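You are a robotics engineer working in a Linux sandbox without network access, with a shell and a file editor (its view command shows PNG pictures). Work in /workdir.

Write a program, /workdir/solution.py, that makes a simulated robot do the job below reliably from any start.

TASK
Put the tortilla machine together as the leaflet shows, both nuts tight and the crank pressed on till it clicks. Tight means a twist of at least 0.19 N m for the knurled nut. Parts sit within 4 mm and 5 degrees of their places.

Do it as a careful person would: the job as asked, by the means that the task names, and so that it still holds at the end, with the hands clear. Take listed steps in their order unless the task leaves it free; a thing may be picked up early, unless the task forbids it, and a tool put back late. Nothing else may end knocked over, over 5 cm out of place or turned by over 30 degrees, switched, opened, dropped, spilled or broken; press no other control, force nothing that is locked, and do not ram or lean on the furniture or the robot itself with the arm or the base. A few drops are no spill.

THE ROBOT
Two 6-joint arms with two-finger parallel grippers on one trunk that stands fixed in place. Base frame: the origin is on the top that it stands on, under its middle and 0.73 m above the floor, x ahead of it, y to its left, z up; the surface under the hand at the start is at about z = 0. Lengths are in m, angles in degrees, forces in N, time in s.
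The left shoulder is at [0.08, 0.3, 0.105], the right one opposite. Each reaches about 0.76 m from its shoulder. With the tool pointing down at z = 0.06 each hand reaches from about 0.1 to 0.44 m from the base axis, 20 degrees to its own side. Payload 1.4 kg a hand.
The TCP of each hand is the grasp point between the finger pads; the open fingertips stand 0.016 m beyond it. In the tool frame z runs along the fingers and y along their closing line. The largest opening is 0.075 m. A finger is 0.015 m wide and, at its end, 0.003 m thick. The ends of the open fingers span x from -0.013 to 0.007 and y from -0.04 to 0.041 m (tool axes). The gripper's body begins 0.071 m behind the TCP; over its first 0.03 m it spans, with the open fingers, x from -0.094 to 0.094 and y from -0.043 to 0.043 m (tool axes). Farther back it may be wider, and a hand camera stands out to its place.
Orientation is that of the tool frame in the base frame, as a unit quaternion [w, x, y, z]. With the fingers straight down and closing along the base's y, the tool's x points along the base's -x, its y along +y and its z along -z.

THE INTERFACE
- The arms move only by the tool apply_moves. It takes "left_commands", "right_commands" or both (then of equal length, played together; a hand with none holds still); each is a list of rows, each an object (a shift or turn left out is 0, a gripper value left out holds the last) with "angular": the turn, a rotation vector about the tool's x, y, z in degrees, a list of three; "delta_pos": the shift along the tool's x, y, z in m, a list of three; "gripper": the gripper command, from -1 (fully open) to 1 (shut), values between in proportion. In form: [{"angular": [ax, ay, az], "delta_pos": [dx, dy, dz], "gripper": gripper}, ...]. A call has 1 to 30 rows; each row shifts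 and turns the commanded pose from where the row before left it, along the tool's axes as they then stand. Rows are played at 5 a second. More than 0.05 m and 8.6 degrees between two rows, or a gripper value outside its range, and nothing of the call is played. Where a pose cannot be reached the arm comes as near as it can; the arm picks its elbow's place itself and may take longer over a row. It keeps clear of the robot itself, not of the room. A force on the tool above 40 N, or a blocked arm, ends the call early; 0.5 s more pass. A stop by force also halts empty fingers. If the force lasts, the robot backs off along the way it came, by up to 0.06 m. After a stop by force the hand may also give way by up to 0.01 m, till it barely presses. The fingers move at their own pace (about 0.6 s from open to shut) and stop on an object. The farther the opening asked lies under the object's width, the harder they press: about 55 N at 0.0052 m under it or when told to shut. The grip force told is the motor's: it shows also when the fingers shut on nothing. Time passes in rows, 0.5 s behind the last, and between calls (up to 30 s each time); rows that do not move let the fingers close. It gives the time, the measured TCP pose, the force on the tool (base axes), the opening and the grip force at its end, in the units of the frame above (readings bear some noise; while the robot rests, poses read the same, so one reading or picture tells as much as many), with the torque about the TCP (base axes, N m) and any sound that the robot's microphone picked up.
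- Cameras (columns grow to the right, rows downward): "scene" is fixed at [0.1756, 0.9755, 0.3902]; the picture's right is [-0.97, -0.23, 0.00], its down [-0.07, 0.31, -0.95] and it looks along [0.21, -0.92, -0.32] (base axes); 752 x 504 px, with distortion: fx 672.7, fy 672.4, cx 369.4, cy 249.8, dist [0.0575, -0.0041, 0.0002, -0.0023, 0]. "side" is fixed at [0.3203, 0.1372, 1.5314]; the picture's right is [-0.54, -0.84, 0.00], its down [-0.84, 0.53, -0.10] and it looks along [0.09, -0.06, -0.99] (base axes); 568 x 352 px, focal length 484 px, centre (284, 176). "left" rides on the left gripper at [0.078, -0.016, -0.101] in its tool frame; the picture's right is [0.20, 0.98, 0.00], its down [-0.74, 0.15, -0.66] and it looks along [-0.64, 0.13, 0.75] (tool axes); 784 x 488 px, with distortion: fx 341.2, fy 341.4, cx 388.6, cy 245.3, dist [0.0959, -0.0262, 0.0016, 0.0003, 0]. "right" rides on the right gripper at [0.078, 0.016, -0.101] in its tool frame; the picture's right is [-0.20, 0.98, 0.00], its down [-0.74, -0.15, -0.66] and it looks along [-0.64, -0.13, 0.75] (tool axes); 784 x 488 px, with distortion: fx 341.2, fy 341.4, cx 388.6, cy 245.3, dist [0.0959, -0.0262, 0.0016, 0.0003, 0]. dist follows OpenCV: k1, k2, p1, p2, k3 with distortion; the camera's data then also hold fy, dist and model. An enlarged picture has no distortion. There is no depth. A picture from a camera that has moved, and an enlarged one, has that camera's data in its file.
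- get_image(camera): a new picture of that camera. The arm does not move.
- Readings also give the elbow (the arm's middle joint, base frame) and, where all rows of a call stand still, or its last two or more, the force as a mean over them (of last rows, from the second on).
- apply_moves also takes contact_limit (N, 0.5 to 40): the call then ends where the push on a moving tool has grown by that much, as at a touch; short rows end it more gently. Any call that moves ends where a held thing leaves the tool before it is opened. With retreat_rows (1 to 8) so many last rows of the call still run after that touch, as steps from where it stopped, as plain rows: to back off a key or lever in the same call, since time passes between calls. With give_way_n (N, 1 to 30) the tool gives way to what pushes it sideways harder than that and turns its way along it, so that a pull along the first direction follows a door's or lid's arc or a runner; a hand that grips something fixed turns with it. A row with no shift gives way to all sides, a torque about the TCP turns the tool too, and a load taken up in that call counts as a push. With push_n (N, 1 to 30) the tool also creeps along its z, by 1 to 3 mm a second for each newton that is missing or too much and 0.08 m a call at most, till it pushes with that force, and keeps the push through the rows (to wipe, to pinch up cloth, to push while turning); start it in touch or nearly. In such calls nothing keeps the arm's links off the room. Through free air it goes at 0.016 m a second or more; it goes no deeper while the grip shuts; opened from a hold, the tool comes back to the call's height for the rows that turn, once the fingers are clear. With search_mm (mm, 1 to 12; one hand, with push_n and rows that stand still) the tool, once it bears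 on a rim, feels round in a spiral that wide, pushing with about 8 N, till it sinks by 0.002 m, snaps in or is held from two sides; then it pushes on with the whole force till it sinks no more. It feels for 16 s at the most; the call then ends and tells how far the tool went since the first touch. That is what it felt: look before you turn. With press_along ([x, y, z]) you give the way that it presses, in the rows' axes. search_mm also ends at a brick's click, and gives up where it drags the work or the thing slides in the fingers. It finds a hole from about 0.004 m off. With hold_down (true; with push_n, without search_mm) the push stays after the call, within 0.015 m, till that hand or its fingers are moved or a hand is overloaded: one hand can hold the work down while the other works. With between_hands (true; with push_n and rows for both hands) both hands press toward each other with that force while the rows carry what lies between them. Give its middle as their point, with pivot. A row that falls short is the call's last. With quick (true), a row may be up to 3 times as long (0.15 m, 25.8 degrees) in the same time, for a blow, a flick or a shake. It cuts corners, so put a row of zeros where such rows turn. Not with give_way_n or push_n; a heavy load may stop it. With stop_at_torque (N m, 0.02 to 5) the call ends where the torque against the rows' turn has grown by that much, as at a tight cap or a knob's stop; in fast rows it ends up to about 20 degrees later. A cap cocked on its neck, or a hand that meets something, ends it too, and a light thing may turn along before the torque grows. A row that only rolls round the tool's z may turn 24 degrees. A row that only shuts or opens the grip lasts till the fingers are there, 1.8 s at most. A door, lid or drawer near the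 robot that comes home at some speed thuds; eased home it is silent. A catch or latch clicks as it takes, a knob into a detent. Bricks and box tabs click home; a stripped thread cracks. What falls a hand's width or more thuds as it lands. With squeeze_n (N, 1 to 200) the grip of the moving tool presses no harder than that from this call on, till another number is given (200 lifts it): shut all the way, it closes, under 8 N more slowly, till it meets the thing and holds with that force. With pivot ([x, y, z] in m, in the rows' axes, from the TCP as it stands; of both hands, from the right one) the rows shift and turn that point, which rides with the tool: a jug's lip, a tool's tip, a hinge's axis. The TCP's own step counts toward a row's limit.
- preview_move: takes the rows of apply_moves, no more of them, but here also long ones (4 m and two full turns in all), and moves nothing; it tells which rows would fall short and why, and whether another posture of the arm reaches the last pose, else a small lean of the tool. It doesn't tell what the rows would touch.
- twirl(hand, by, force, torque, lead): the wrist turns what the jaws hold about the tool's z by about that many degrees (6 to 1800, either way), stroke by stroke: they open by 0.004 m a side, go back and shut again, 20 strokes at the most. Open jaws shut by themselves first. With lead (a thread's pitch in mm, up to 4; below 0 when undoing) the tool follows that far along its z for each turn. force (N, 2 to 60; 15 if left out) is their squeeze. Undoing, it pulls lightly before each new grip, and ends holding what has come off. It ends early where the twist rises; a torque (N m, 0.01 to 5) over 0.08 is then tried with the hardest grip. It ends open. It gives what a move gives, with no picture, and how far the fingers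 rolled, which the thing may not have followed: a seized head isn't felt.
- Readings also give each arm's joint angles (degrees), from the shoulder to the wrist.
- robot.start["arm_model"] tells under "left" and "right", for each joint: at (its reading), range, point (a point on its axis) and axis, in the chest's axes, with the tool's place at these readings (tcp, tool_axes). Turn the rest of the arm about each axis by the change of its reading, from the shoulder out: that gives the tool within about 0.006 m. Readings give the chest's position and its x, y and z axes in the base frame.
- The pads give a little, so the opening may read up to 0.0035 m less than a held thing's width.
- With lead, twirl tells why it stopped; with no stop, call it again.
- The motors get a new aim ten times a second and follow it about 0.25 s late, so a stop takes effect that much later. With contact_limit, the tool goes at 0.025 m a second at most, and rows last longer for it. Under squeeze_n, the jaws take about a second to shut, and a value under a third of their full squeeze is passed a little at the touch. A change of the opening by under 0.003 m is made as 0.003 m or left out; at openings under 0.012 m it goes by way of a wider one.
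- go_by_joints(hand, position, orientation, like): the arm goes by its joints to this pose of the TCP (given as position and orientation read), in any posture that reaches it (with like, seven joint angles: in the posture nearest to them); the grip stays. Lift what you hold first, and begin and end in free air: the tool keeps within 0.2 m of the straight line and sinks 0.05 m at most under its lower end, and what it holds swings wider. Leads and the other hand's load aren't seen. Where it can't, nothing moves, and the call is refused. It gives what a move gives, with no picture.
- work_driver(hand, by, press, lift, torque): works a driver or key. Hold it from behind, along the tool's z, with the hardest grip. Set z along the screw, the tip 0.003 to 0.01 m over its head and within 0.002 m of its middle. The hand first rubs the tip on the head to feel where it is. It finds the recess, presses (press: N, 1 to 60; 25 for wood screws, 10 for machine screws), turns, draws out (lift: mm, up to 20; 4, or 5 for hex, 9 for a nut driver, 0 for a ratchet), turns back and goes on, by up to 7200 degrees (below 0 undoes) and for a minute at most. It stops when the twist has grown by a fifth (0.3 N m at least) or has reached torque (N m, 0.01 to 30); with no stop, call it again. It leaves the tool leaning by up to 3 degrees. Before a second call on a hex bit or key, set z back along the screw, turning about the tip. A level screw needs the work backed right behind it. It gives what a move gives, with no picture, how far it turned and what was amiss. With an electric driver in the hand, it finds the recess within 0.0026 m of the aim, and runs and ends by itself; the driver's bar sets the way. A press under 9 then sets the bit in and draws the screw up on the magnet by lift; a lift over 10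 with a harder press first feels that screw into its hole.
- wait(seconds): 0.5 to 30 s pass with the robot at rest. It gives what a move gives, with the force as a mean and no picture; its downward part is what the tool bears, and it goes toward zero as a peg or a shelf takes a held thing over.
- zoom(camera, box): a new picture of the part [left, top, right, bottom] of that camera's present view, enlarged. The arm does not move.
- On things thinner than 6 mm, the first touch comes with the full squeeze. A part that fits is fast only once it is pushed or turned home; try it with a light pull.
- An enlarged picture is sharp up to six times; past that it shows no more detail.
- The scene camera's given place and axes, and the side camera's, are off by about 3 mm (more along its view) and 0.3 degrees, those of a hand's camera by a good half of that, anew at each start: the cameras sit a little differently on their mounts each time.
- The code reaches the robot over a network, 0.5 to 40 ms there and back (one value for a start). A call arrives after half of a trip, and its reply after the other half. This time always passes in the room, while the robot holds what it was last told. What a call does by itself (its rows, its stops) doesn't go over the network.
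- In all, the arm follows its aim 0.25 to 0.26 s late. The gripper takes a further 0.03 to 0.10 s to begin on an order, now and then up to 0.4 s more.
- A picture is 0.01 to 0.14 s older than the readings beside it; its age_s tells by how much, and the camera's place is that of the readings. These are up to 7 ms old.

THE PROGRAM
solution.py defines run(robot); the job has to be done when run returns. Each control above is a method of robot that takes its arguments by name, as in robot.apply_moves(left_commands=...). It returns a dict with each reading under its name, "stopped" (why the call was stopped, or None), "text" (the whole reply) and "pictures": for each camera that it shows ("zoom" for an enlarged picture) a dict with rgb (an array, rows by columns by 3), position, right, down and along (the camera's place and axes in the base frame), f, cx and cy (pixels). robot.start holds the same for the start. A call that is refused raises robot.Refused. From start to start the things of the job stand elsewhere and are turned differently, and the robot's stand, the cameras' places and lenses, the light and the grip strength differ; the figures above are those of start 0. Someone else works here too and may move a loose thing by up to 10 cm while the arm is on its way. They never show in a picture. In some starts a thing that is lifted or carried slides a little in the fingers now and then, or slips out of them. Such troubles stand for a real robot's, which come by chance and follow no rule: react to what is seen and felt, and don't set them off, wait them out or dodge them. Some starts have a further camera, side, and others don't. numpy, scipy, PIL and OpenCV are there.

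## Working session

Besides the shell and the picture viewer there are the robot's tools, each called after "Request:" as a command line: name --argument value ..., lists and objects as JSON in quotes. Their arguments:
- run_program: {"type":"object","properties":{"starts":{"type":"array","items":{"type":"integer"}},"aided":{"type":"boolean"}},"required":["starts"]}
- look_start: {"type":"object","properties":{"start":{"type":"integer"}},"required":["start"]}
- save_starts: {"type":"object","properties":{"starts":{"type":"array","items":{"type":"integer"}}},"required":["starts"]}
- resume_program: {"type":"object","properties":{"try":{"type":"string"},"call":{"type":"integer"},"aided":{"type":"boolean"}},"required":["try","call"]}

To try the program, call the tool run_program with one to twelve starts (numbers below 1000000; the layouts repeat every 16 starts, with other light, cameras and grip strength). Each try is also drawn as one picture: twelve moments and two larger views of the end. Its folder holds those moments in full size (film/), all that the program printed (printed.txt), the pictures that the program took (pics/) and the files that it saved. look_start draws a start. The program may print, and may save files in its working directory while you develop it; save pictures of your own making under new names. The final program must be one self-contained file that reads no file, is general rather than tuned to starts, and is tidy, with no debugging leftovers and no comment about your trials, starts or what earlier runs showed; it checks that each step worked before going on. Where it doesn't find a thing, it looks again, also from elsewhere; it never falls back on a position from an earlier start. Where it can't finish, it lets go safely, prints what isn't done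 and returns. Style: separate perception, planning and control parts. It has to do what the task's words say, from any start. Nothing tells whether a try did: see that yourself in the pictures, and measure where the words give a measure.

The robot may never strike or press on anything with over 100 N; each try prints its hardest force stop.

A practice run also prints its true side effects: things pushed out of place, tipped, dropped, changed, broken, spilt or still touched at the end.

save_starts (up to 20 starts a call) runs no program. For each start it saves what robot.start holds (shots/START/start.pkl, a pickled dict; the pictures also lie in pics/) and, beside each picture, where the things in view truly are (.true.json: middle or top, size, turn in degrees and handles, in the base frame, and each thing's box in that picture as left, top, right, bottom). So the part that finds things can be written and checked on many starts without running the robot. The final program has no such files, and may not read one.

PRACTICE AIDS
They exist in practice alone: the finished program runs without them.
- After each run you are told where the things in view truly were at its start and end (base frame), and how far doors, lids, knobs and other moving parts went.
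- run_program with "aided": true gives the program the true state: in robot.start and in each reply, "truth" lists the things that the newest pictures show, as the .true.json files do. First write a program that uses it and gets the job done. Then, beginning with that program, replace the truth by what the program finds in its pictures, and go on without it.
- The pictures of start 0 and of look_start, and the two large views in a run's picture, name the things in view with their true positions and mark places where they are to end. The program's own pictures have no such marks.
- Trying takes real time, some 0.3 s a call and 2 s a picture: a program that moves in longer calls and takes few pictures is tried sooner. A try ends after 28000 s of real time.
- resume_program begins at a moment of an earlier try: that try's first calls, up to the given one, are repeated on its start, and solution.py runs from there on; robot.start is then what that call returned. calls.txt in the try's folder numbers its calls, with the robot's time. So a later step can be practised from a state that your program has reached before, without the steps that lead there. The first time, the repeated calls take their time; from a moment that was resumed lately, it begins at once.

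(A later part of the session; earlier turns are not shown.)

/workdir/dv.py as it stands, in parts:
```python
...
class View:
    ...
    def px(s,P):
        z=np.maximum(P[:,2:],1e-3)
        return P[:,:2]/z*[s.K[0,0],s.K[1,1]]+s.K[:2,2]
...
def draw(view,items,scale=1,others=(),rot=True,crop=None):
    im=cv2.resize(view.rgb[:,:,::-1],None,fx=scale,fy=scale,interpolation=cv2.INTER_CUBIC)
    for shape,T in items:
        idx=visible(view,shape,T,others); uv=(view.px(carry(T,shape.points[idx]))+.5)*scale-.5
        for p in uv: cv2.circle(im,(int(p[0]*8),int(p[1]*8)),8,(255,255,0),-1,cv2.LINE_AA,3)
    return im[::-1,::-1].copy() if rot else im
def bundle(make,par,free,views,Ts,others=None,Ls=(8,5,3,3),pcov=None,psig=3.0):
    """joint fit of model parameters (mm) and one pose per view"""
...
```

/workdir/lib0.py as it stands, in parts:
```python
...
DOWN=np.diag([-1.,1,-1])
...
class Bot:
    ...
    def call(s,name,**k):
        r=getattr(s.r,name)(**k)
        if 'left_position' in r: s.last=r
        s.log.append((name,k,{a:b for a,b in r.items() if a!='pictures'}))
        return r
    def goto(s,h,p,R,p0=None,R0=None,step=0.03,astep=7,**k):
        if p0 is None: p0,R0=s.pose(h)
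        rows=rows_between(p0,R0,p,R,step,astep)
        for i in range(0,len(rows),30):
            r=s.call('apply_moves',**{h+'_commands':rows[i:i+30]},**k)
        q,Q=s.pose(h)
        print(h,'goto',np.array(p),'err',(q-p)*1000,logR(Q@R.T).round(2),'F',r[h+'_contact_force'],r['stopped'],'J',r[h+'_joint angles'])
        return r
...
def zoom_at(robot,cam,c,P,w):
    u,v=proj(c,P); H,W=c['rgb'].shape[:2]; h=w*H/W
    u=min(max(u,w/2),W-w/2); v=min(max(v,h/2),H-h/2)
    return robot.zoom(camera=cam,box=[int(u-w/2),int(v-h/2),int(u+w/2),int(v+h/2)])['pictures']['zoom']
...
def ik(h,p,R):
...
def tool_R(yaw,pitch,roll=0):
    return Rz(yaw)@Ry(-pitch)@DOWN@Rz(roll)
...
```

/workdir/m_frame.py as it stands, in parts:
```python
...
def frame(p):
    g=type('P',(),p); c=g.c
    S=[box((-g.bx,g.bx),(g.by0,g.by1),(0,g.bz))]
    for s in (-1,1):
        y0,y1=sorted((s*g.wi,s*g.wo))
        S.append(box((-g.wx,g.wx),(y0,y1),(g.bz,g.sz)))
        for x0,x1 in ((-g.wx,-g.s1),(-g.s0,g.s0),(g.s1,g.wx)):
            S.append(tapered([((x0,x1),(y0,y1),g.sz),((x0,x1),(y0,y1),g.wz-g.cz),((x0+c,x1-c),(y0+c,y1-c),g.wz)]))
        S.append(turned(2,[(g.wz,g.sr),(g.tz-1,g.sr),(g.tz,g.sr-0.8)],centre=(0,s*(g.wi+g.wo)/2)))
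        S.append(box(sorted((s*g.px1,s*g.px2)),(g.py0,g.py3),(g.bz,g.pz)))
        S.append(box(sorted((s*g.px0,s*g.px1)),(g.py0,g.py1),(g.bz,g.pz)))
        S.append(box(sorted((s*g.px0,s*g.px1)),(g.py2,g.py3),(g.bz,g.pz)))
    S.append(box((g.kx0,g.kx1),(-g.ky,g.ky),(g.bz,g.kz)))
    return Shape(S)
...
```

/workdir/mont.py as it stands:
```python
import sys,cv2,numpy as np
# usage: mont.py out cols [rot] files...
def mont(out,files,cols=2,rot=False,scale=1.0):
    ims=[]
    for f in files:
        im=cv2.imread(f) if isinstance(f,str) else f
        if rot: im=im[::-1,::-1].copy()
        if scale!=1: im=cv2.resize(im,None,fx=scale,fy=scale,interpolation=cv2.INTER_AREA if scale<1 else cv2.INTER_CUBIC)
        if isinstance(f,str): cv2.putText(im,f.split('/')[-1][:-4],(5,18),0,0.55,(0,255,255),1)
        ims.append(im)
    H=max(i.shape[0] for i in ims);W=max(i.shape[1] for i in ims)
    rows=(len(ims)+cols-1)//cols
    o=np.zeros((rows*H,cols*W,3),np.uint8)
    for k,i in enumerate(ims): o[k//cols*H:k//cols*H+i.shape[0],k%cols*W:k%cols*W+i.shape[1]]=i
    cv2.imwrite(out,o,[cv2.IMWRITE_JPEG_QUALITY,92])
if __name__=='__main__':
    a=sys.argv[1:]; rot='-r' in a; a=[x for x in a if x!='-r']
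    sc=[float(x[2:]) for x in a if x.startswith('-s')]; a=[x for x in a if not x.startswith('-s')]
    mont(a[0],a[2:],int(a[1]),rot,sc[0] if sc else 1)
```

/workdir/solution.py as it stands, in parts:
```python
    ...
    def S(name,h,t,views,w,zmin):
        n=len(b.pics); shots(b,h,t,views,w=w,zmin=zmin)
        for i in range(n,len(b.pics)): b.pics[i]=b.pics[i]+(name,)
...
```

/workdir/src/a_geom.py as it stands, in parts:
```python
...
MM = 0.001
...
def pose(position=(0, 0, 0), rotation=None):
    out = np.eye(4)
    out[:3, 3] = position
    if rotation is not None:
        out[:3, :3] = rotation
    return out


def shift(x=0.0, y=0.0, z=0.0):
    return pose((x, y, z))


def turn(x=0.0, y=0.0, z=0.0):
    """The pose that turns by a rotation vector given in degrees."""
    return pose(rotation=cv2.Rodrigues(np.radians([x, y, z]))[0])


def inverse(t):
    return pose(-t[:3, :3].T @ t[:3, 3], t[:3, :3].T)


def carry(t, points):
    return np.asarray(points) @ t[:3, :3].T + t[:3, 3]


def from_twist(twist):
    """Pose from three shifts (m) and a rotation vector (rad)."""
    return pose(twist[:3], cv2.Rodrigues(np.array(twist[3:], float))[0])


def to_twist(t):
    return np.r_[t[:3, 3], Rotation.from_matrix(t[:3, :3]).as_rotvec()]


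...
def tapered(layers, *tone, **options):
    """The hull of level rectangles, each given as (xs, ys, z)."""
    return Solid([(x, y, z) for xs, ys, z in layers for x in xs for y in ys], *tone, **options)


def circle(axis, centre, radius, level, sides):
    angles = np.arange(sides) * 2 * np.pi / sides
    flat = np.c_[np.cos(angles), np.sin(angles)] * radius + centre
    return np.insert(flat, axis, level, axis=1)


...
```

View /workdir/v/a.jpg

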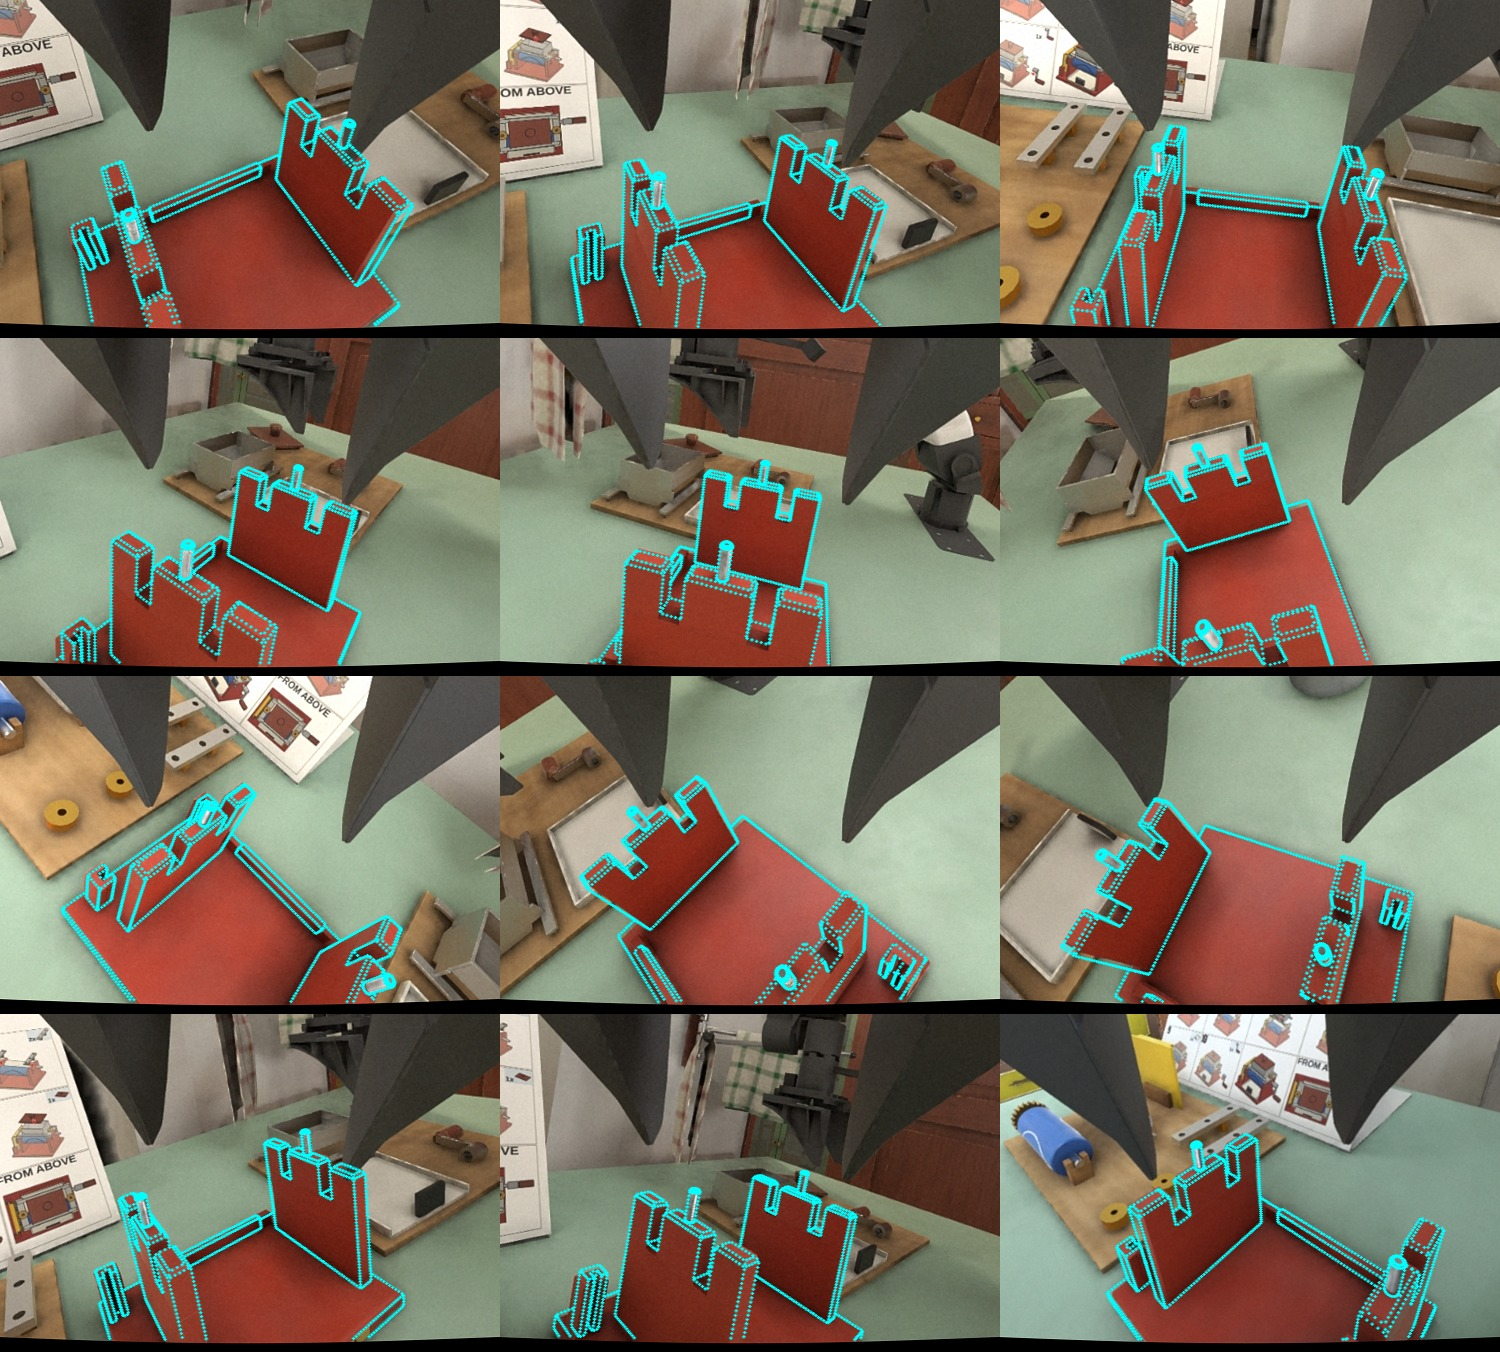

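```bash
cd /workdir; cat > t1.py <<'E'
from m_frame import *
P=pickle.load(open('runs/007_start8/pics.pkl','rb'))
Ts=pickle.load(open('v/fr_Ts.pkl','rb'))
V=[View(p[2]) for p in P]; Z=[View(p[3]) for p in P]
par['ky']=55
free=[k for k in par if k not in('bx',)]
par,Ts=bundle(frame,par,free,V,Ts,Ls=(8,6,4,4,3))
par,T2=bundle(frame,par,free,V+Z,Ts+Ts,Ls=(8,5,4,4,3))
pickle.dump((par,T2),open('v/fr2.pkl','wb'))
for a,b in zip(T2[:20],T2[20:]): print(to_twist(inverse(a)@b)*[1e3,1e3,1e3,57,57,57])
sh=frame(par)
mont('v/a.jpg',[draw(Z[i],[(sh,T2[20+i])]) for i in (1,10,13,12)],2)
E
time python3 t1.py
```

```text
by0=-79.54(0.06) by1=104.18(0.06) bz=7.09(0.17) wi=62.58(0.02) wo=74.01(0.03) wx=49.92(0.02) sz=70.51(0.18) s0=17.74(0.02) s1=29.44(0.02) wz=101.27(0.18) c=5.47(0.76) cz=0.77(0.05) sr=2.89(0.01) tz=118.85(0.18) px0=46.20(0.05) px1=53.92(0.08) px2=59.91(0.04) py0=86.43(0.05) py1=92.32(0.06) py2=97.53(0.06) py3=103.26(0.05) pz=45.47(0.18) kx0=58.75(0.05) kx1=66.84(0.07) ky=55.41(0.11) kz=20.88(0.18)
q [0.75 0.75 0.76 0.73 0.79 0.78 0.77 0.81 0.84 0.79 0.76 0.78 0.77 0.77 0.79 0.72 0.76 0.76 0.8  0.77]
by0=-79.30(0.03) by1=104.16(0.03) bz=8.39(0.08) wi=62.44(0.01) wo=74.16(0.01) wx=49.99(0.01) sz=71.76(0.08) s0=17.83(0.01) s1=29.29(0.01) wz=102.40(0.08) c=5.47(3.00) cz=0.96(0.02) sr=2.94(0.00) tz=120.06(0.08) px0=46.19(0.02) px1=53.87(0.03) px2=60.06(0.02) py0=86.40(0.02) py1=92.25(0.02) py2=97.53(0.02) py3=103.27(0.03) pz=46.55(0.08) kx0=58.81(0.02) kx1=66.66(0.03) ky=55.75(0.06) kz=21.89(0.08)
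q [0.76 0.74 0.76 0.72 0.79 0.77 0.77 0.81 0.83 0.79 0.75 0.77 0.75 0.76 0.78 0.72 0.75 0.75 0.79 0.77 0.73 0.68 0.7  0.7  0.71 0.72 0.71 0.74 0.78 0.72 0.7  0.69 0.7
 0.69 0.71 0.65 0.73 0.72 0.75 0.71]
[-0.109  0.108  0.072  0.077  0.119 -0.01 ]
[ 0.024  0.031 -0.095 -0.008 -0.06  -0.091]
[ 0.096 -0.028 -0.226  0.033  0.036 -0.039]
[-0.004 -0.233 -0.027 -0.101  0.057 -0.075]
[-0.32   0.428  0.061  0.011  0.188  0.001]
[-0.151  0.145 -0.283  0.086  0.121  0.014]
[-0.185 -0.007  0.024  0.114  0.13  -0.005]
[-0.081 -0.011 -0.414  0.007  0.073  0.092]
[-0.008  0.134 -0.313  0.028  0.031  0.012]
[ 0.195 -0.055 -0.19   0.027 -0.016 -0.023]
[ 0.252  0.169 -0.389  0.01  -0.096  0.057]
[ 0.191  0.401 -0.497  0.163  0.097  0.151]
[ 0.015  0.061  0.178  0.112 -0.003  0.04 ]
[ 0.446  0.065 -0.266 -0.043 -0.145  0.011]
[ 0.482  0.766  0.06   0.187 -0.035 -0.071]
[ 0.053  0.146 -0.152  0.133  0.033 -0.069]
[-0.103 -0.042 -0.306  0.004  0.104 -0.135]
[-0.257 -0.045  0.321  0.162  0.066  0.12 ]
[-0.14   0.032  0.146  0.163  0.275  0.082]
[ 0.082 -0.123 -0.06   0.064 -0.041 -0.14 ]
real	0m6.620s
user	0m12.219s
sys	0m0.534s
```

View /workdir/v/a.jpg

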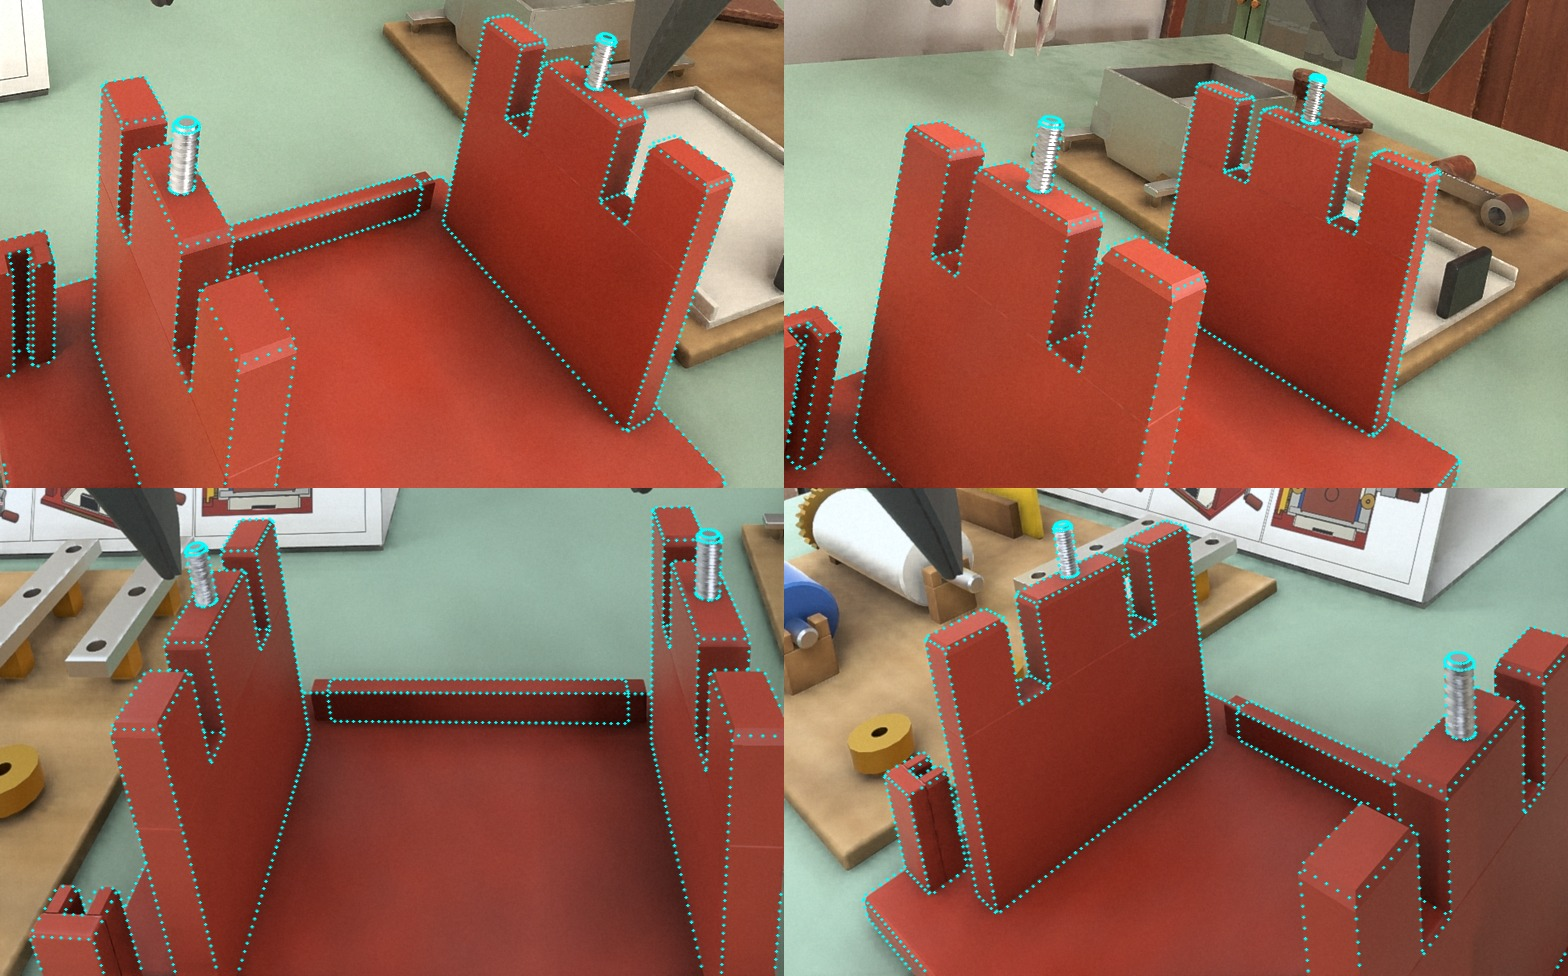

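```bash
cd /workdir; cat > t1.py <<'E'
from m_frame import *
P=pickle.load(open('runs/007_start8/pics.pkl','rb'))
par,T2=pickle.load(open('v/fr2.pkl','rb'))
V=[View(p[2]) for p in P]; Z=[View(p[3]) for p in P]
for k in ('bz','wz','tz','pz','kz'): par[k]+=3
Ts=[T@shift(z=-0.003) for T in T2]
par.update(tz=123,c=2,cz=2,wz=105.6,sz=80,ky=62,kx0=60,kx1=66,py0=88,py3=102,bz=11.5)
free=[k for k in par if k not in('bx','tz')]
par,T2=bundle(frame,par,free,V+Z,Ts,Ls=(5,4,4,3,3,3))
pickle.dump((par,T2),open('v/fr3.pkl','wb'))
print(np.std([to_twist(inverse(a)@b)*[1e3,1e3,1e3,57,57,57] for a,b in zip(T2[:20],T2[20:])],0))
sh=frame(par)
mont('v/a.jpg',[draw(Z[i],[(sh,T2[20+i])],2)[y:y+600,x:x+780] for i,x,y in ((10,0,150),(13,0,370),(1,0,100),(12,0,250))],2)
E
time python3 t1.py
```

```text
by0=-79.31(0.03) by1=104.66(0.03) bz=11.38(0.02) wi=62.54(0.01) wo=74.68(0.01) wx=50.16(0.01) sz=79.50(0.03) s0=17.88(0.01) s1=29.51(0.01) wz=104.94(0.01) c=0.86(0.01) cz=3.25(0.06) sr=2.91(0.00) px0=46.33(0.02) px1=54.06(0.03) px2=60.27(0.02) py0=86.86(0.02) py1=92.78(0.02) py2=98.08(0.02) py3=103.80(0.03) pz=49.34(0.03) kx0=58.85(0.02) kx1=66.71(0.02) ky=62.28(0.03) kz=24.90(0.03)
q [0.76 0.76 0.79 0.74 0.79 0.77 0.78 0.8  0.81 0.78 0.76 0.78 0.77 0.79 0.81 0.75 0.75 0.78 0.81 0.77 0.74 0.75 0.78 0.75 0.77 0.74 0.77 0.77 0.79 0.76 0.75 0.73 0.76
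 0.76 0.78 0.75 0.76 0.76 0.78 0.74]
[0.19  0.187 0.219 0.071 0.053 0.07 ]
real	0m4.941s
user	0m8.588s
sys	0m0.853s
```

View /workdir/v/a.jpg

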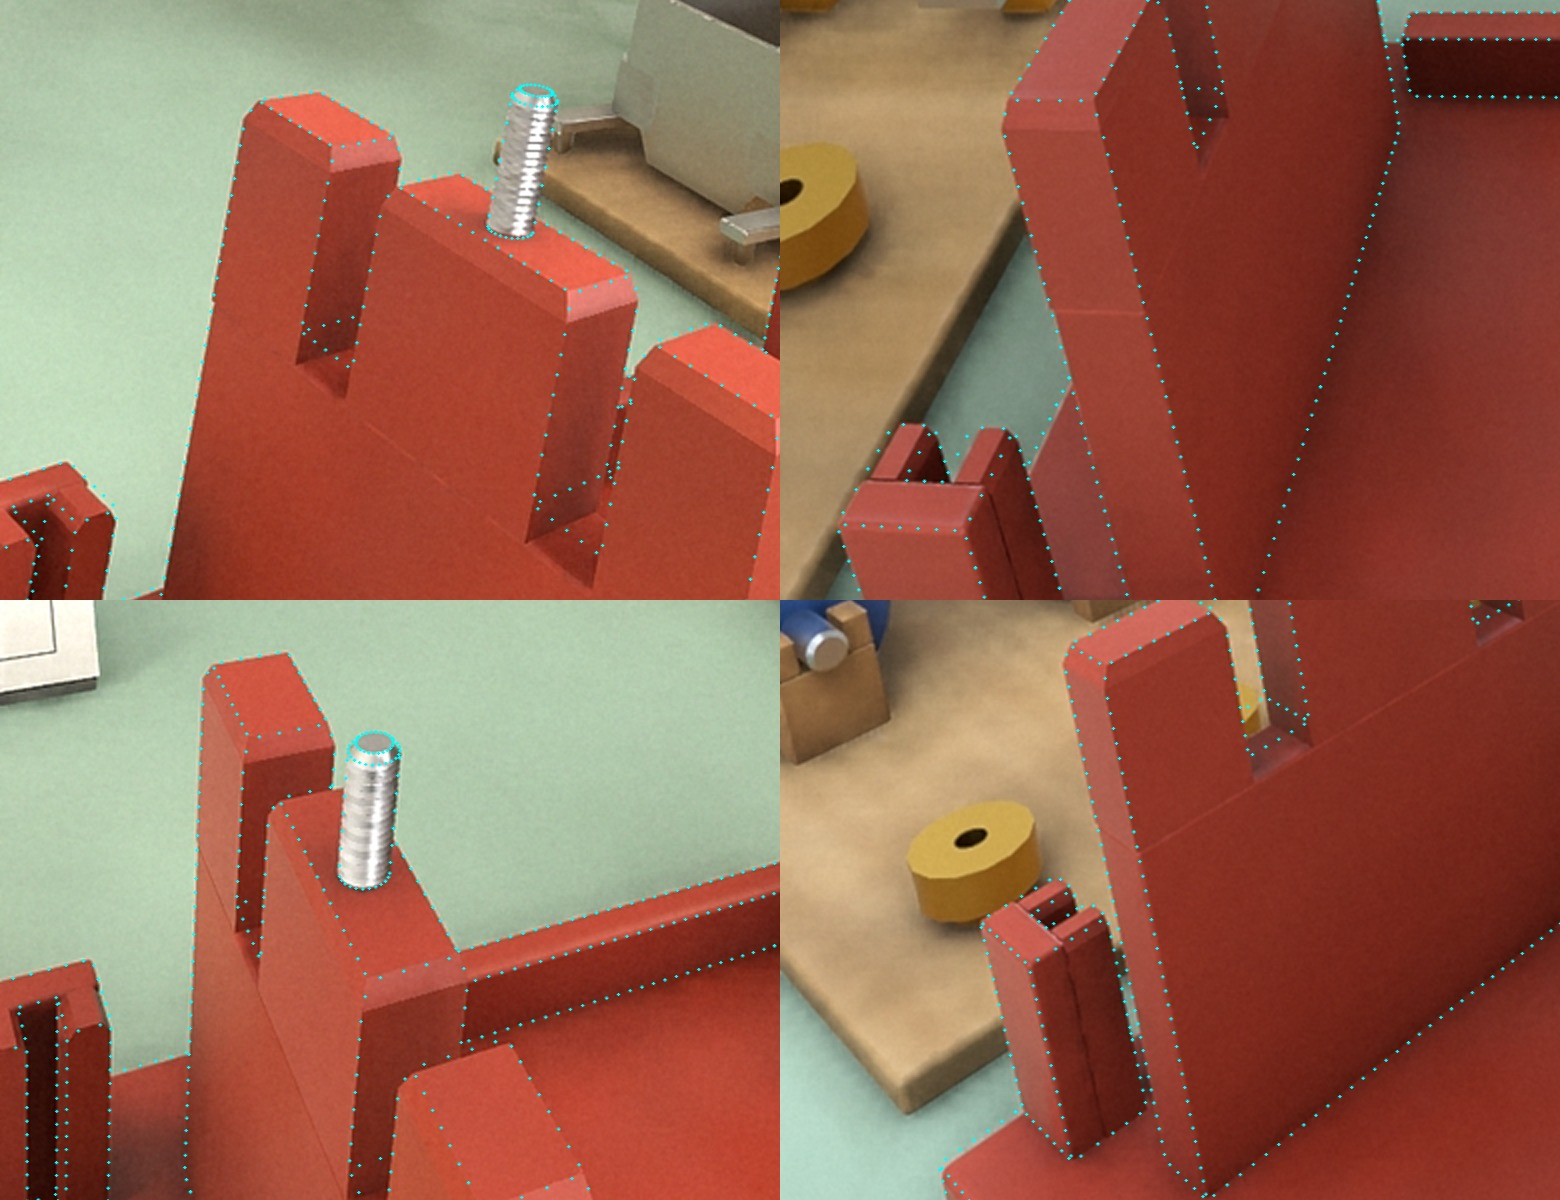

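```bash
cd /workdir; python3 - <<'E'
s=open('m_frame.py').read()
s=s.replace("""        S.append(box(sorted((s*g.px1,s*g.px2)),(g.py0,g.py3),(g.bz,g.pz)))
        S.append(box(sorted((s*g.px0,s*g.px1)),(g.py0,g.py1),(g.bz,g.pz)))
        S.append(box(sorted((s*g.px0,s*g.px1)),(g.py2,g.py3),(g.bz,g.pz)))
""","""        for xs,ys in (((g.px1,g.px2),(g.py0,g.py3)),((g.px0,g.px1),(g.py0,g.py1)),((g.px0,g.px1),(g.py2,g.py3))):
            xs=np.sort(s*np.array(xs)); ys=np.array(ys); e=np.array([g.pc,-g.pc]); ex=e*(np.abs(xs)!=g.px1)
            S.append(tapered([(xs,ys,g.bz),(xs,ys,g.pz-g.pcz),(xs+ex,ys+e,g.pz)]))
""")
open('m_frame.py','w').write(s)
E
cat > t1.py <<'E'
from m_frame import *
P=pickle.load(open('runs/007_start8/pics.pkl','rb'))
par,Ts=pickle.load(open('v/fr3.pkl','rb'))
V=[View(p[2]) for p in P]; Z=[View(p[3]) for p in P]
par.update(sz=75,wx=50,c=1.2,cz=2.2,pc=1.0,pcz=2,pz=50)
free=[k for k in par if k not in('wx','tz')]
par,T2=bundle(frame,par,free,V+Z,Ts,Ls=(5,4,4,3,3,3))
pickle.dump((par,T2),open('v/fr4.pkl','wb'))
print(np.std([to_twist(inverse(a)@b)*[1e3,1e3,1e3,57,57,57] for a,b in zip(T2[:20],T2[20:])],0))
W=shift(0.325,0.0325,0)
for p,v,T in zip(P,V,T2[20:]):
    h=p[0]; r=p[1]; q=r[h+'_orientation']; tool=pose(r[h+'_position'],Rotation.from_quat([*q[1:],q[0]]).as_matrix())
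    C=W@inverse(T); true=C@inverse(v.read)@tool
    print(h,r[h+'_joint angles'],'dp',(true[:3,3]-tool[:3,3])*1000,'dr',np.degrees(Rotation.from_matrix(true[:3,:3]@tool[:3,:3].T).as_rotvec()),'tool',np.degrees(to_twist(inverse(tool)@true)[3:]))
print(inverse(tool)@v.read)
E
time python3 t1.py
```

```text
bx=74.80(0.01) by0=-79.12(0.03) by1=104.30(0.03) bz=11.71(0.03) wi=62.37(0.01) wo=74.43(0.01) sz=74.75(0.02) s0=17.83(0.01) s1=29.39(0.01) wz=105.01(0.01) c=0.83(0.01) cz=3.25(0.07) sr=2.90(0.00) px0=46.14(0.02) px1=53.91(0.03) px2=60.10(0.02) py0=86.55(0.02) py1=92.49(0.02) py2=97.76(0.02) py3=103.49(0.03) pz=49.67(0.03) kx0=58.67(0.02) kx1=66.50(0.02) ky=62.10(0.03) kz=25.20(0.03) pc=0.17(0.02) pcz=3.61(0.80)
q [0.77 0.78 0.8  0.76 0.82 0.79 0.78 0.82 0.83 0.79 0.77 0.79 0.78 0.79 0.82 0.76 0.77 0.78 0.81 0.79 0.75 0.77 0.79 0.78 0.81 0.77 0.78 0.8  0.81 0.78 0.78 0.75 0.78
 0.77 0.81 0.77 0.79 0.78 0.79 0.77]
[0.178 0.175 0.19  0.069 0.05  0.062]
left [44.1, 20.0, 0.0, 66.2, 83.6, 90.2, -0.2] dp [-3.088 -2.942 -0.411] dr [-1.862  0.853  2.847] tool [ 1.391 -0.67  -3.149]
left [43.7, -11.2, 0.0, 102.6, 58.8, 89.7, 0.0] dp [-5.019 -2.811  1.671] dr [-2.262  1.18   1.679] tool [ 1.292 -0.721 -2.672]
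left [50.6, 6.9, 0.0, 80.5, 76.9, 102.7, 38.4] dp [-3.561 -1.603 -0.173] dr [-2.312  0.831  2.444] tool [ 1.434  0.385 -3.131]
left [32.8, -6.4, 0.0, 98.0, 63.7, 72.7, -32.8] dp [-4.684 -3.228  2.381] dr [-1.929  1.201  1.945] tool [ 0.592 -1.384 -2.584]
left [22.8, -0.7, 0.0, 94.6, 70.9, 58.3, -63.1] dp [-3.946 -2.449  3.707] dr [-1.84   1.26   2.103] tool [-0.174 -1.839 -2.446]
left [52.0, -2.9, 0.0, 92.8, 70.3, 92.3, -62.6] dp [-7.16  -2.389 -2.253] dr [-2.08   1.383  2.338] tool [ 0.073 -1.584 -3.032]
left [35.8, -2.2, 0.0, 92.2, 70.3, 87.5, 62.0] dp [-2.189 -0.213  2.444] dr [-2.179  0.7    2.151] tool [ 1.355  0.775 -2.725]
left [52.9, -1.0, 0.0, 92.9, 73.0, 92.1, -95.7] dp [-7.396 -0.604 -2.302] dr [-1.768  1.343  2.778] tool [-0.607 -1.29  -3.258]
left [51.9, -4.1, 0.0, 96.8, 72.4, 91.9, -117.7] dp [-8.367 -0.769 -1.964] dr [-1.759  1.265  2.459] tool [-1.094 -0.977 -2.931]
left [63.6, -12.0, 0.0, 105.4, 59.8, 113.6, 7.8] dp [-6.355 -2.852 -1.862] dr [-2.392  1.434  1.557] tool [ 1.437 -0.205 -2.845]
left [25.3, -31.3, 0.0, 123.7, 47.8, 66.3, -25.7] dp [-4.356 -1.595  4.346] dr [-2.377  1.262  1.159] tool [ 0.791 -1.419 -2.439]
right [52.8, 19.8, 0.0, 66.3, 73.9, 90.3, 0.4] dp [-5.114  6.798 -1.609] dr [ 0.393 -0.556  2.445] tool [-0.65  -0.66  -2.363]
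right [52.6, -5.4, 0.0, 99.8, 50.9, 90.1, 0.6] dp [-4.732  5.046  0.12 ] dr [-0.034 -1.028  2.458] tool [-0.711 -0.595 -2.497]
right [64.3, 11.7, 0.0, 78.8, 68.5, 112.1, 45.0] dp [-4.972  4.872 -2.921] dr [-0.421 -0.006  2.186] tool [-0.744  0.117 -2.095]
right [40.2, 1.8, 0.0, 93.0, 56.7, 68.4, -34.5] dp [-5.027  5.218  1.755] dr [ 0.726 -1.762  2.174] tool [ 0.064 -1.021 -2.704]
right [45.4, 4.5, 0.0, 88.3, 62.4, 87.2, 64.0] dp [-2.636  2.819  0.333] dr [ 0.477 -1.102  2.249] tool [-1.138  0.041 -2.281]
right [59.7, 5.2, 0.0, 87.7, 62.9, 93.1, -62.6] dp [-6.356  5.78  -3.384] dr [ 0.241 -0.469  2.149] tool [ 0.208 -0.81  -2.048]
right [44.5, -0.5, 0.0, 97.8, 58.0, 87.0, 97.6] dp [-3.965  2.824 -0.084] dr [ 0.348 -1.174  2.32 ] tool [-0.887  0.573 -2.402]
right [44.7, -3.5, 0.0, 101.9, 56.7, 86.7, 117.5] dp [-4.693  2.773 -0.468] dr [ 0.311 -1.318  2.333] tool [-0.745  0.773 -2.475]
right [44.5, -26.9, 0.0, 128.4, 29.5, 78.1, -9.6] dp [-5.497  4.375  1.966] dr [-0.265 -1.826  2.34 ] tool [-0.699 -0.671 -2.818]
[[-0.203 -0.738 -0.643  0.078]
 [ 0.979 -0.153 -0.134  0.016]
 [ 0.    -0.657  0.754 -0.101]
 [ 0.     0.     0.     1.   ]]
real	0m5.161s
user	0m8.987s
sys	0m0.907s
```

```bash
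cd /workdir; cat > t2.py <<'E'
from m_frame import *
from lib0 import ik
from scipy.optimize import least_squares
P=pickle.load(open('runs/007_start8/pics.pkl','rb'))
par,T2=pickle.load(open('v/fr4.pkl','rb'))
W=shift(0.325,0.0325,0)
def fk(h,q):
    sg=1 if h=='left' else -1
    T=shift(0.06,0.3*sg,0.105)@turn(z=-sg*q[0])@shift(0.02)@turn(y=q[1])@shift(z=0.264)@turn(y=q[2]-90)@shift(0.245,0,0.06)@turn(y=q[3])@shift(0.074)@turn(z=sg*(q[4]-90))@turn(y=90)@turn(z=-sg*q[5])@shift(0.044,0,0.1663)
    return T
for h in ('left','right'):
    D=[];Ms=[]
    for p,T in zip(P,T2[20:]):
        if p[0]!=h: continue
        r=p[1]; q=r[h+'_orientation']; tool=pose(r[h+'_position'],Rotation.from_quat([*q[1:],q[0]]).as_matrix())
        v=View(p[2]); Ms.append(to_twist(inverse(tool)@v.read)); D.append((v.read,W@inverse(T),r))
    M=from_twist(np.mean(Ms,0)); print(M, np.std(Ms,0))
    Q=[ik(h,(c@inverse(M))[:3,3],(c@inverse(M))[:3,:3]) for c,_,_ in D]
    def res(x,mode):
        o=[]
        for q,(c,C,r) in zip(Q,D):
            dq=x[:6].copy()
            a2=np.radians(q[1]); a3=np.radians(q[1]+q[2]-90); a4=a3+np.radians(q[3])
            if mode: dq[1]+=x[12]*np.sin(a2)+x[13]*np.cos(a3-0.24); dq[2]+=x[14]*np.cos(a3-.24)+x[15]*np.cos(a4); dq[3]+=x[16]*np.cos(a4)
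            o.append(to_twist(inverse(fk(h,q+dq)@M@from_twist(x[6:12]*[1e-3,1e-3,1e-3,.01745,.01745,.01745]))@C)*[1e3,1e3,1e3,57.3*3,57.3*3,57.3*3])
        return np.r_[np.ravel(o),x[6:9]/2*.3,x[9:12]/.2*.3,x[12:]/1*.3]
    for mode in (0,1):
        s=least_squares(res,np.zeros(17),args=(mode,)); print(h,s.x)
        R=s.fun[:6*len(Q)].reshape(-1,6)/[1,1,1,3,3,3]; print(R.std(0))
    print(R)
E
python3 t2.py
```

```text
[[ 0.2027 -0.7387 -0.6428  0.0778]
 [ 0.9793  0.1534  0.1324 -0.0161]
 [ 0.0009 -0.6563  0.7545 -0.1   ]
 [ 0.      0.      0.      1.    ]] [0.0002 0.0002 0.0002 0.0014 0.0013 0.0009]
left [ 0.0037 -1.1782  2.0117 -1.4661 -1.4058  2.8616  0.4855  4.3478 -0.5674 -0.1084  0.049   0.023   0.      0.      0.      0.      0.    ]
[0.6242 1.4843 0.6314 0.1648 0.129  0.2047]
left [ 0.0402 -0.5956  5.2475 -2.3336 -1.3691  2.9036  0.67    4.733  -1.0985 -0.0352  0.0364  0.0067 -0.1141 -0.7102 -2.1526 -2.5433  1.754 ]
[0.5567 0.8215 0.3171 0.1686 0.1076 0.2103]
[[ 0.5956 -1.1223  0.0775 -0.0813  0.1277 -0.2423]
 [-0.432  -0.5226 -0.0533  0.0955 -0.0588  0.2174]
 [ 0.6006 -0.507   0.0644  0.0302  0.0759 -0.0772]
 [-0.4592  0.1843  0.3184 -0.036   0.078   0.1482]
 [ 0.2649  1.5159 -0.4907 -0.3796  0.1043  0.1835]
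 [-0.5684 -0.8665  0.6758  0.0188  0.0311 -0.1419]
 [-0.0438  0.7459 -0.3514 -0.071  -0.1943 -0.0061]
 [-0.2075 -0.2829 -0.204   0.1086  0.0965 -0.3911]
 [ 0.8487  0.7808  0.2425  0.0205 -0.1039 -0.1354]
 [-0.9872 -0.7123 -0.0414  0.3576 -0.1606  0.3407]
 [ 0.4033  0.8931 -0.2625 -0.0721  0.0133  0.106 ]]
[[-0.2042 -0.7386 -0.6424  0.0774]
 [ 0.9789 -0.154  -0.1342  0.0159]
 [ 0.0002 -0.6563  0.7545 -0.1011]
 [ 0.      0.      0.      1.    ]] [0.0003 0.0004 0.0002 0.0011 0.001  0.0009]
right [ 0.9458 -0.6345  1.3814 -1.5181 -0.1787 -1.5317  2.0724  1.8237  0.1198  0.0458  0.059  -0.0041  0.      0.      0.      0.      0.    ]
[0.5191 1.3541 0.7315 0.2087 0.1859 0.2834]
right [ 0.9267  0.0226  3.2645 -2.2499 -0.1982 -1.5364  2.0961  1.4165  0.36    0.0554  0.0493 -0.0135  0.4367 -0.7934 -1.1336 -1.6023  1.6864]
[0.3582 0.7253 0.6487 0.2251 0.1649 0.264 ]
[[ 0.3714 -0.0475 -0.5228 -0.0585  0.0269  0.1322]
 [-0.1622  0.0085  0.4493  0.2052  0.0358 -0.1772]
 [ 0.406  -0.7802  0.1239  0.3282 -0.3435 -0.2738]
 [ 0.3486  0.7707 -0.7161 -0.388  -0.1789 -0.2519]
 [-0.4668  1.5024  0.078  -0.1709  0.0423  0.2646]
 [ 0.1385 -1.0117  1.4892  0.0748 -0.0536  0.3948]
 [-0.0303  0.0978 -0.5003 -0.1346  0.0789  0.1476]
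 [-0.6732 -0.4884 -0.5375 -0.1295  0.2089  0.1662]
 [ 0.1152 -0.0196  0.1444  0.2872  0.1957 -0.406 ]]
```

```bash
cd /workdir
cat > solution.py <<'E'
import sys,os
sys.path.insert(0,'/workdir')
from lib0 import *
def run(robot):
    b=Bot(robot); out=[]
    sc=robot.start['pictures']['scene']
    b.goto('left',[0.36,0.45,0.14],DOWN)
    def snap(name,w,off):
        p,R=b.pose('left'); out.append((name,b.last,zoom_at(robot,'scene',sc,p+R@off,w)))
    def grip(g):
        b.call('apply_moves',left_commands=[{'gripper':g},{}]); print(g,b.last['left_opening'])
    b.goto('left',[0.33,0.45,0.15],tool_R(0,0))
    snap('side',330,[-0.02,0,-0.07])
    snap('sidew',700,[-0.02,0,-0.13])
    b.goto('left',[0.33,0.45,0.15],tool_R(0,0,90)); snap('back',330,[-0.0,0,-0.06])
    out.append(('open',b.last,robot.get_image(camera='left')['pictures']['left']))
    grip(0); snap('back0',330,[-0.0,0,-0.06])
    out.append(('half',b.last,robot.get_image(camera='left')['pictures']['left']))
    grip(1); snap('back1',330,[-0.0,0,-0.06])
    out.append(('shut',b.last,robot.get_image(camera='left')['pictures']['left']))
    snap('tips',130,[-0.0,0,-0.005])
    grip(-0.5); snap('tips',130,[-0.0,0,-0.005]); grip(0.5); grip(-1)
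    b.goto('left',[0.33,0.45,0.15],tool_R(0,0,0))
    snap('tips',130,[-0.0,0,-0.005])
    b.goto('left',[0.33,0.45,0.15],tool_R(0,0,-45)); snap('obl',330,[-0.0,0,-0.06])
    b.goto('left',[0.33,0.45,0.15],tool_R(0,0,-90)); snap('front',330,[-0.0,0,-0.06]); snap('frontw',700,[-0.02,0,-0.13])
    b.goto('left',[0.33,0.45,0.15],tool_R(0,0,0))
    b.goto('left',[0.15,0.6,0.2],tool_R(75,30,0)); snap('facing',700,[-0.02,0,-0.13])
    b.goto('left',[0.3,0.4,0.14],tool_R(20,0,0))
    pickle.dump(out,open('pics.pkl','wb'))
E
```

```text
(no output)
```

Request:
run_program --starts '[8]'

```text
start 8: the program ran to its end; ended at 28 s after 29 calls; force stops 0; side effects: none; picture: runs/009_start8/film.png
truly, at the start (base frame, m): tortilla machine frame middle [0.325, 0.045, 0.062], turned -90.0 degrees; white roller middle [0.375, 0.353, 0.035], turned -180.0 degrees; blue roller middle [0.295, 0.364, 0.035], turned -180.0 degrees; bearing bar middle [0.44, 0.24, 0.022], turned -90.0 degrees; bearing bar middle [0.44, 0.188, 0.022], turned -90.0 degrees; gear guard middle [0.469, 0.385, 0.058], turned 0.0 degrees; dough hopper middle [0.475, -0.177, 0.034], turned -95.0 degrees; hopper lid middle [0.506, -0.371, 0.025], turned -35.0 degrees; tortilla slide middle [0.349, -0.159, 0.023], turned -95.0 degrees; knurled nut middle [0.345, 0.2, 0.016], turned -90.0 degrees; knurled nut middle [0.289, 0.2, 0.016], turned -90.0 degrees; machine crank middle [0.338, -0.316, 0.018], turned -5.0 degrees; parts board middle [0.38, 0.315, 0.02], turned -90.0 degrees; parts board middle [0.399, -0.239, 0.004], turned -95.0 degrees; tortilla machine leaflet middle [0.625, 0.3, 0.133], turned -90.0 degrees; glass cloth middle [0.665, -0.192, 0.151], its own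 corners [[0.763, -0.255, 0.049], [0.587, -0.117, 0.047], [0.576, -0.129, 0.05], [0.745, -0.27, 0.05]], 13% lying open
truly, at the end (base frame, m): tortilla machine frame middle [0.325, 0.045, 0.062], turned -90.0 degrees; white roller middle [0.375, 0.353, 0.035], turned -180.0 degrees; blue roller middle [0.295, 0.364, 0.035], turned -180.0 degrees; bearing bar middle [0.44, 0.24, 0.022], turned -90.0 degrees; bearing bar middle [0.44, 0.188, 0.022], turned -90.0 degrees; gear guard middle [0.469, 0.385, 0.058], turned 0.0 degrees; dough hopper middle [0.475, -0.177, 0.034], turned -95.0 degrees; hopper lid middle [0.506, -0.371, 0.025], turned -35.0 degrees; tortilla slide middle [0.349, -0.159, 0.023], turned -95.0 degrees; knurled nut middle [0.345, 0.2, 0.016], turned -90.0 degrees; knurled nut middle [0.289, 0.2, 0.016], turned -90.0 degrees; machine crank middle [0.338, -0.316, 0.018], turned -5.0 degrees; parts board middle [0.399, -0.239, 0.004], turned -95.0 degrees; parts board middle [0.38, 0.315, 0.02], turned -90.0 degrees; glass cloth middle [0.665, -0.192, 0.151], its own corners [[0.763, -0.255, 0.049], [0.587, -0.117, 0.047], [0.576, -0.129, 0.05], [0.745, -0.27, 0.05]], 13% lying open; second towel arm middle [0.657, -0.306, 0.28], turned to 77.0 degrees (shut 0.0, open 122.0)
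truly, parts that move: second towel arm turns from 0 (shut) to 122 (open) degrees: 77 at the start, 77 to 77 on the way, 77 at the end; lowest towel arm turns from 0 (shut) to 122 (open) degrees: 42 at the start, 42 to 42 on the way, 42 at the end
left goto [0.36 0.45 0.14] err [0.3 0.4 1.6] [0.23 0.   0.34] F [2.7, 0.8, 1.7] None J [-23.6, 23.6, 0.0, 72.2, 84.1, 90.2, -23.2]
left goto [0.33 0.45 0.15] err [ 1.1  0.9 -0.5] [-0.11  0.   -0.11] F [2.8, 1.2, 0.9] None J [-25.6, 17.5, 0.0, 78.8, 83.7, 89.9, -25.7]
left goto [0.33 0.45 0.15] err [-0.8 -1.2 -1.5] [-0.    0.16 -0.  ] F [-0.3, -0.5, 0.3] None J [-21.3, 3.9, 0.0, 95.2, 81.0, 90.0, -111.2]
0 0.038
1 0.0
-0.5 0.0562
0.5 0.0191
-1 0.0746
left goto [0.33 0.45 0.15] err [-0.5 -1.7  0. ] [ 0.11 -0.11 -0.34] F [-5.9, -2.9, -4.1] None J [-25.3, 16.7, 0.0, 79.7, 83.5, 90.0, -25.6]
left goto [0.33 0.45 0.15] err [0.3 1.6 0.4] [ 0.    0.   -0.08] F [-2.8, -0.9, -1.8] None J [-31.2, 18.2, 0.0, 77.6, 84.2, 90.0, 13.7]
left goto [0.33 0.45 0.15] err [ 0.6  0.9 -1.6] [-0.16  0.16  0.16] F [4.2, 3.0, 2.7] None J [-35.8, 13.9, 0.0, 83.6, 82.7, 90.0, 54.4]
left goto [0.33 0.45 0.15] err [-0.7  0.8 -0.6] [-0.11  0.11  0.69] F [0.1, 0.4, -0.6] None J [-25.8, 17.3, 0.0, 79.1, 83.8, 90.0, -25.1]
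left goto [0.15 0.6  0.2 ] err [ 0.6 -0.7  0.1] [ 0.22  0.04 -0.64] F [1.9, 1.9, 1.8] None J [-72.9, -7.4, 0.0, 96.7, 60.6, 90.8, 1.2]
left goto [0.3  0.4  0.14] err [0.1 0.6 0.9] [ 0.06 -0.34  0.51] F [-0.1, 1.2, -0.4] None J [-22.4, 6.8, 0.0, 93.8, 79.1, 90.0, -1.9]
```

```bash
cd /workdir; python3 - <<'E'
from dv import *
P=pickle.load(open('runs/009_start8/pics.pkl','rb'))
ims=[]
for name,r,pic in P:
    v=View(pic); q=r['left_orientation']; tool=pose(r['left_position'],Rotation.from_quat([*q[1:],q[0]]).as_matrix())
    im=v.rgb[:,:,::-1].copy(); im=(255*(im/255)**0.7).astype(np.uint8)
    if name not in('open','half','shut'):
        T=inverse(v.read)@tool
        st=10 if name=='tips' else 20 if name[-1]!='w' and name!='facing' else 50
        ax=0 if abs(T[0,0])>abs(T[0,1]) else 1
        for a in range(-200,201,st):
            for z in range(-300,41,st):
                p=np.zeros(3);p[ax]=a;p[2]=z; u=v.px(carry(T,p[None]*MM))[0]
                cv2.circle(im,(int(u[0]),int(u[1])),3 if a==0 and z==0 else 1,(0,255,255),-1)
    cv2.putText(im,name,(5,25),0,0.8,(0,255,255),2); ims.append(im)
print([(i,p[0]) for i,p in enumerate(P)])
mont('v/a.jpg',[ims[i] for i in (0,1,2,6,12,14)],2)
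mont('v/b.jpg',[ims[i] for i in (8,9,10,11,3,7)],2)
E
```

```text
[(0, 'side'), (1, 'sidew'), (2, 'back'), (3, 'open'), (4, 'back0'), (5, 'half'), (6, 'back1'), (7, 'shut'), (8, 'tips'), (9, 'tips'), (10, 'tips'), (11, 'obl'), (12, 'front'), (13, 'frontw'), (14, 'facing')]
```

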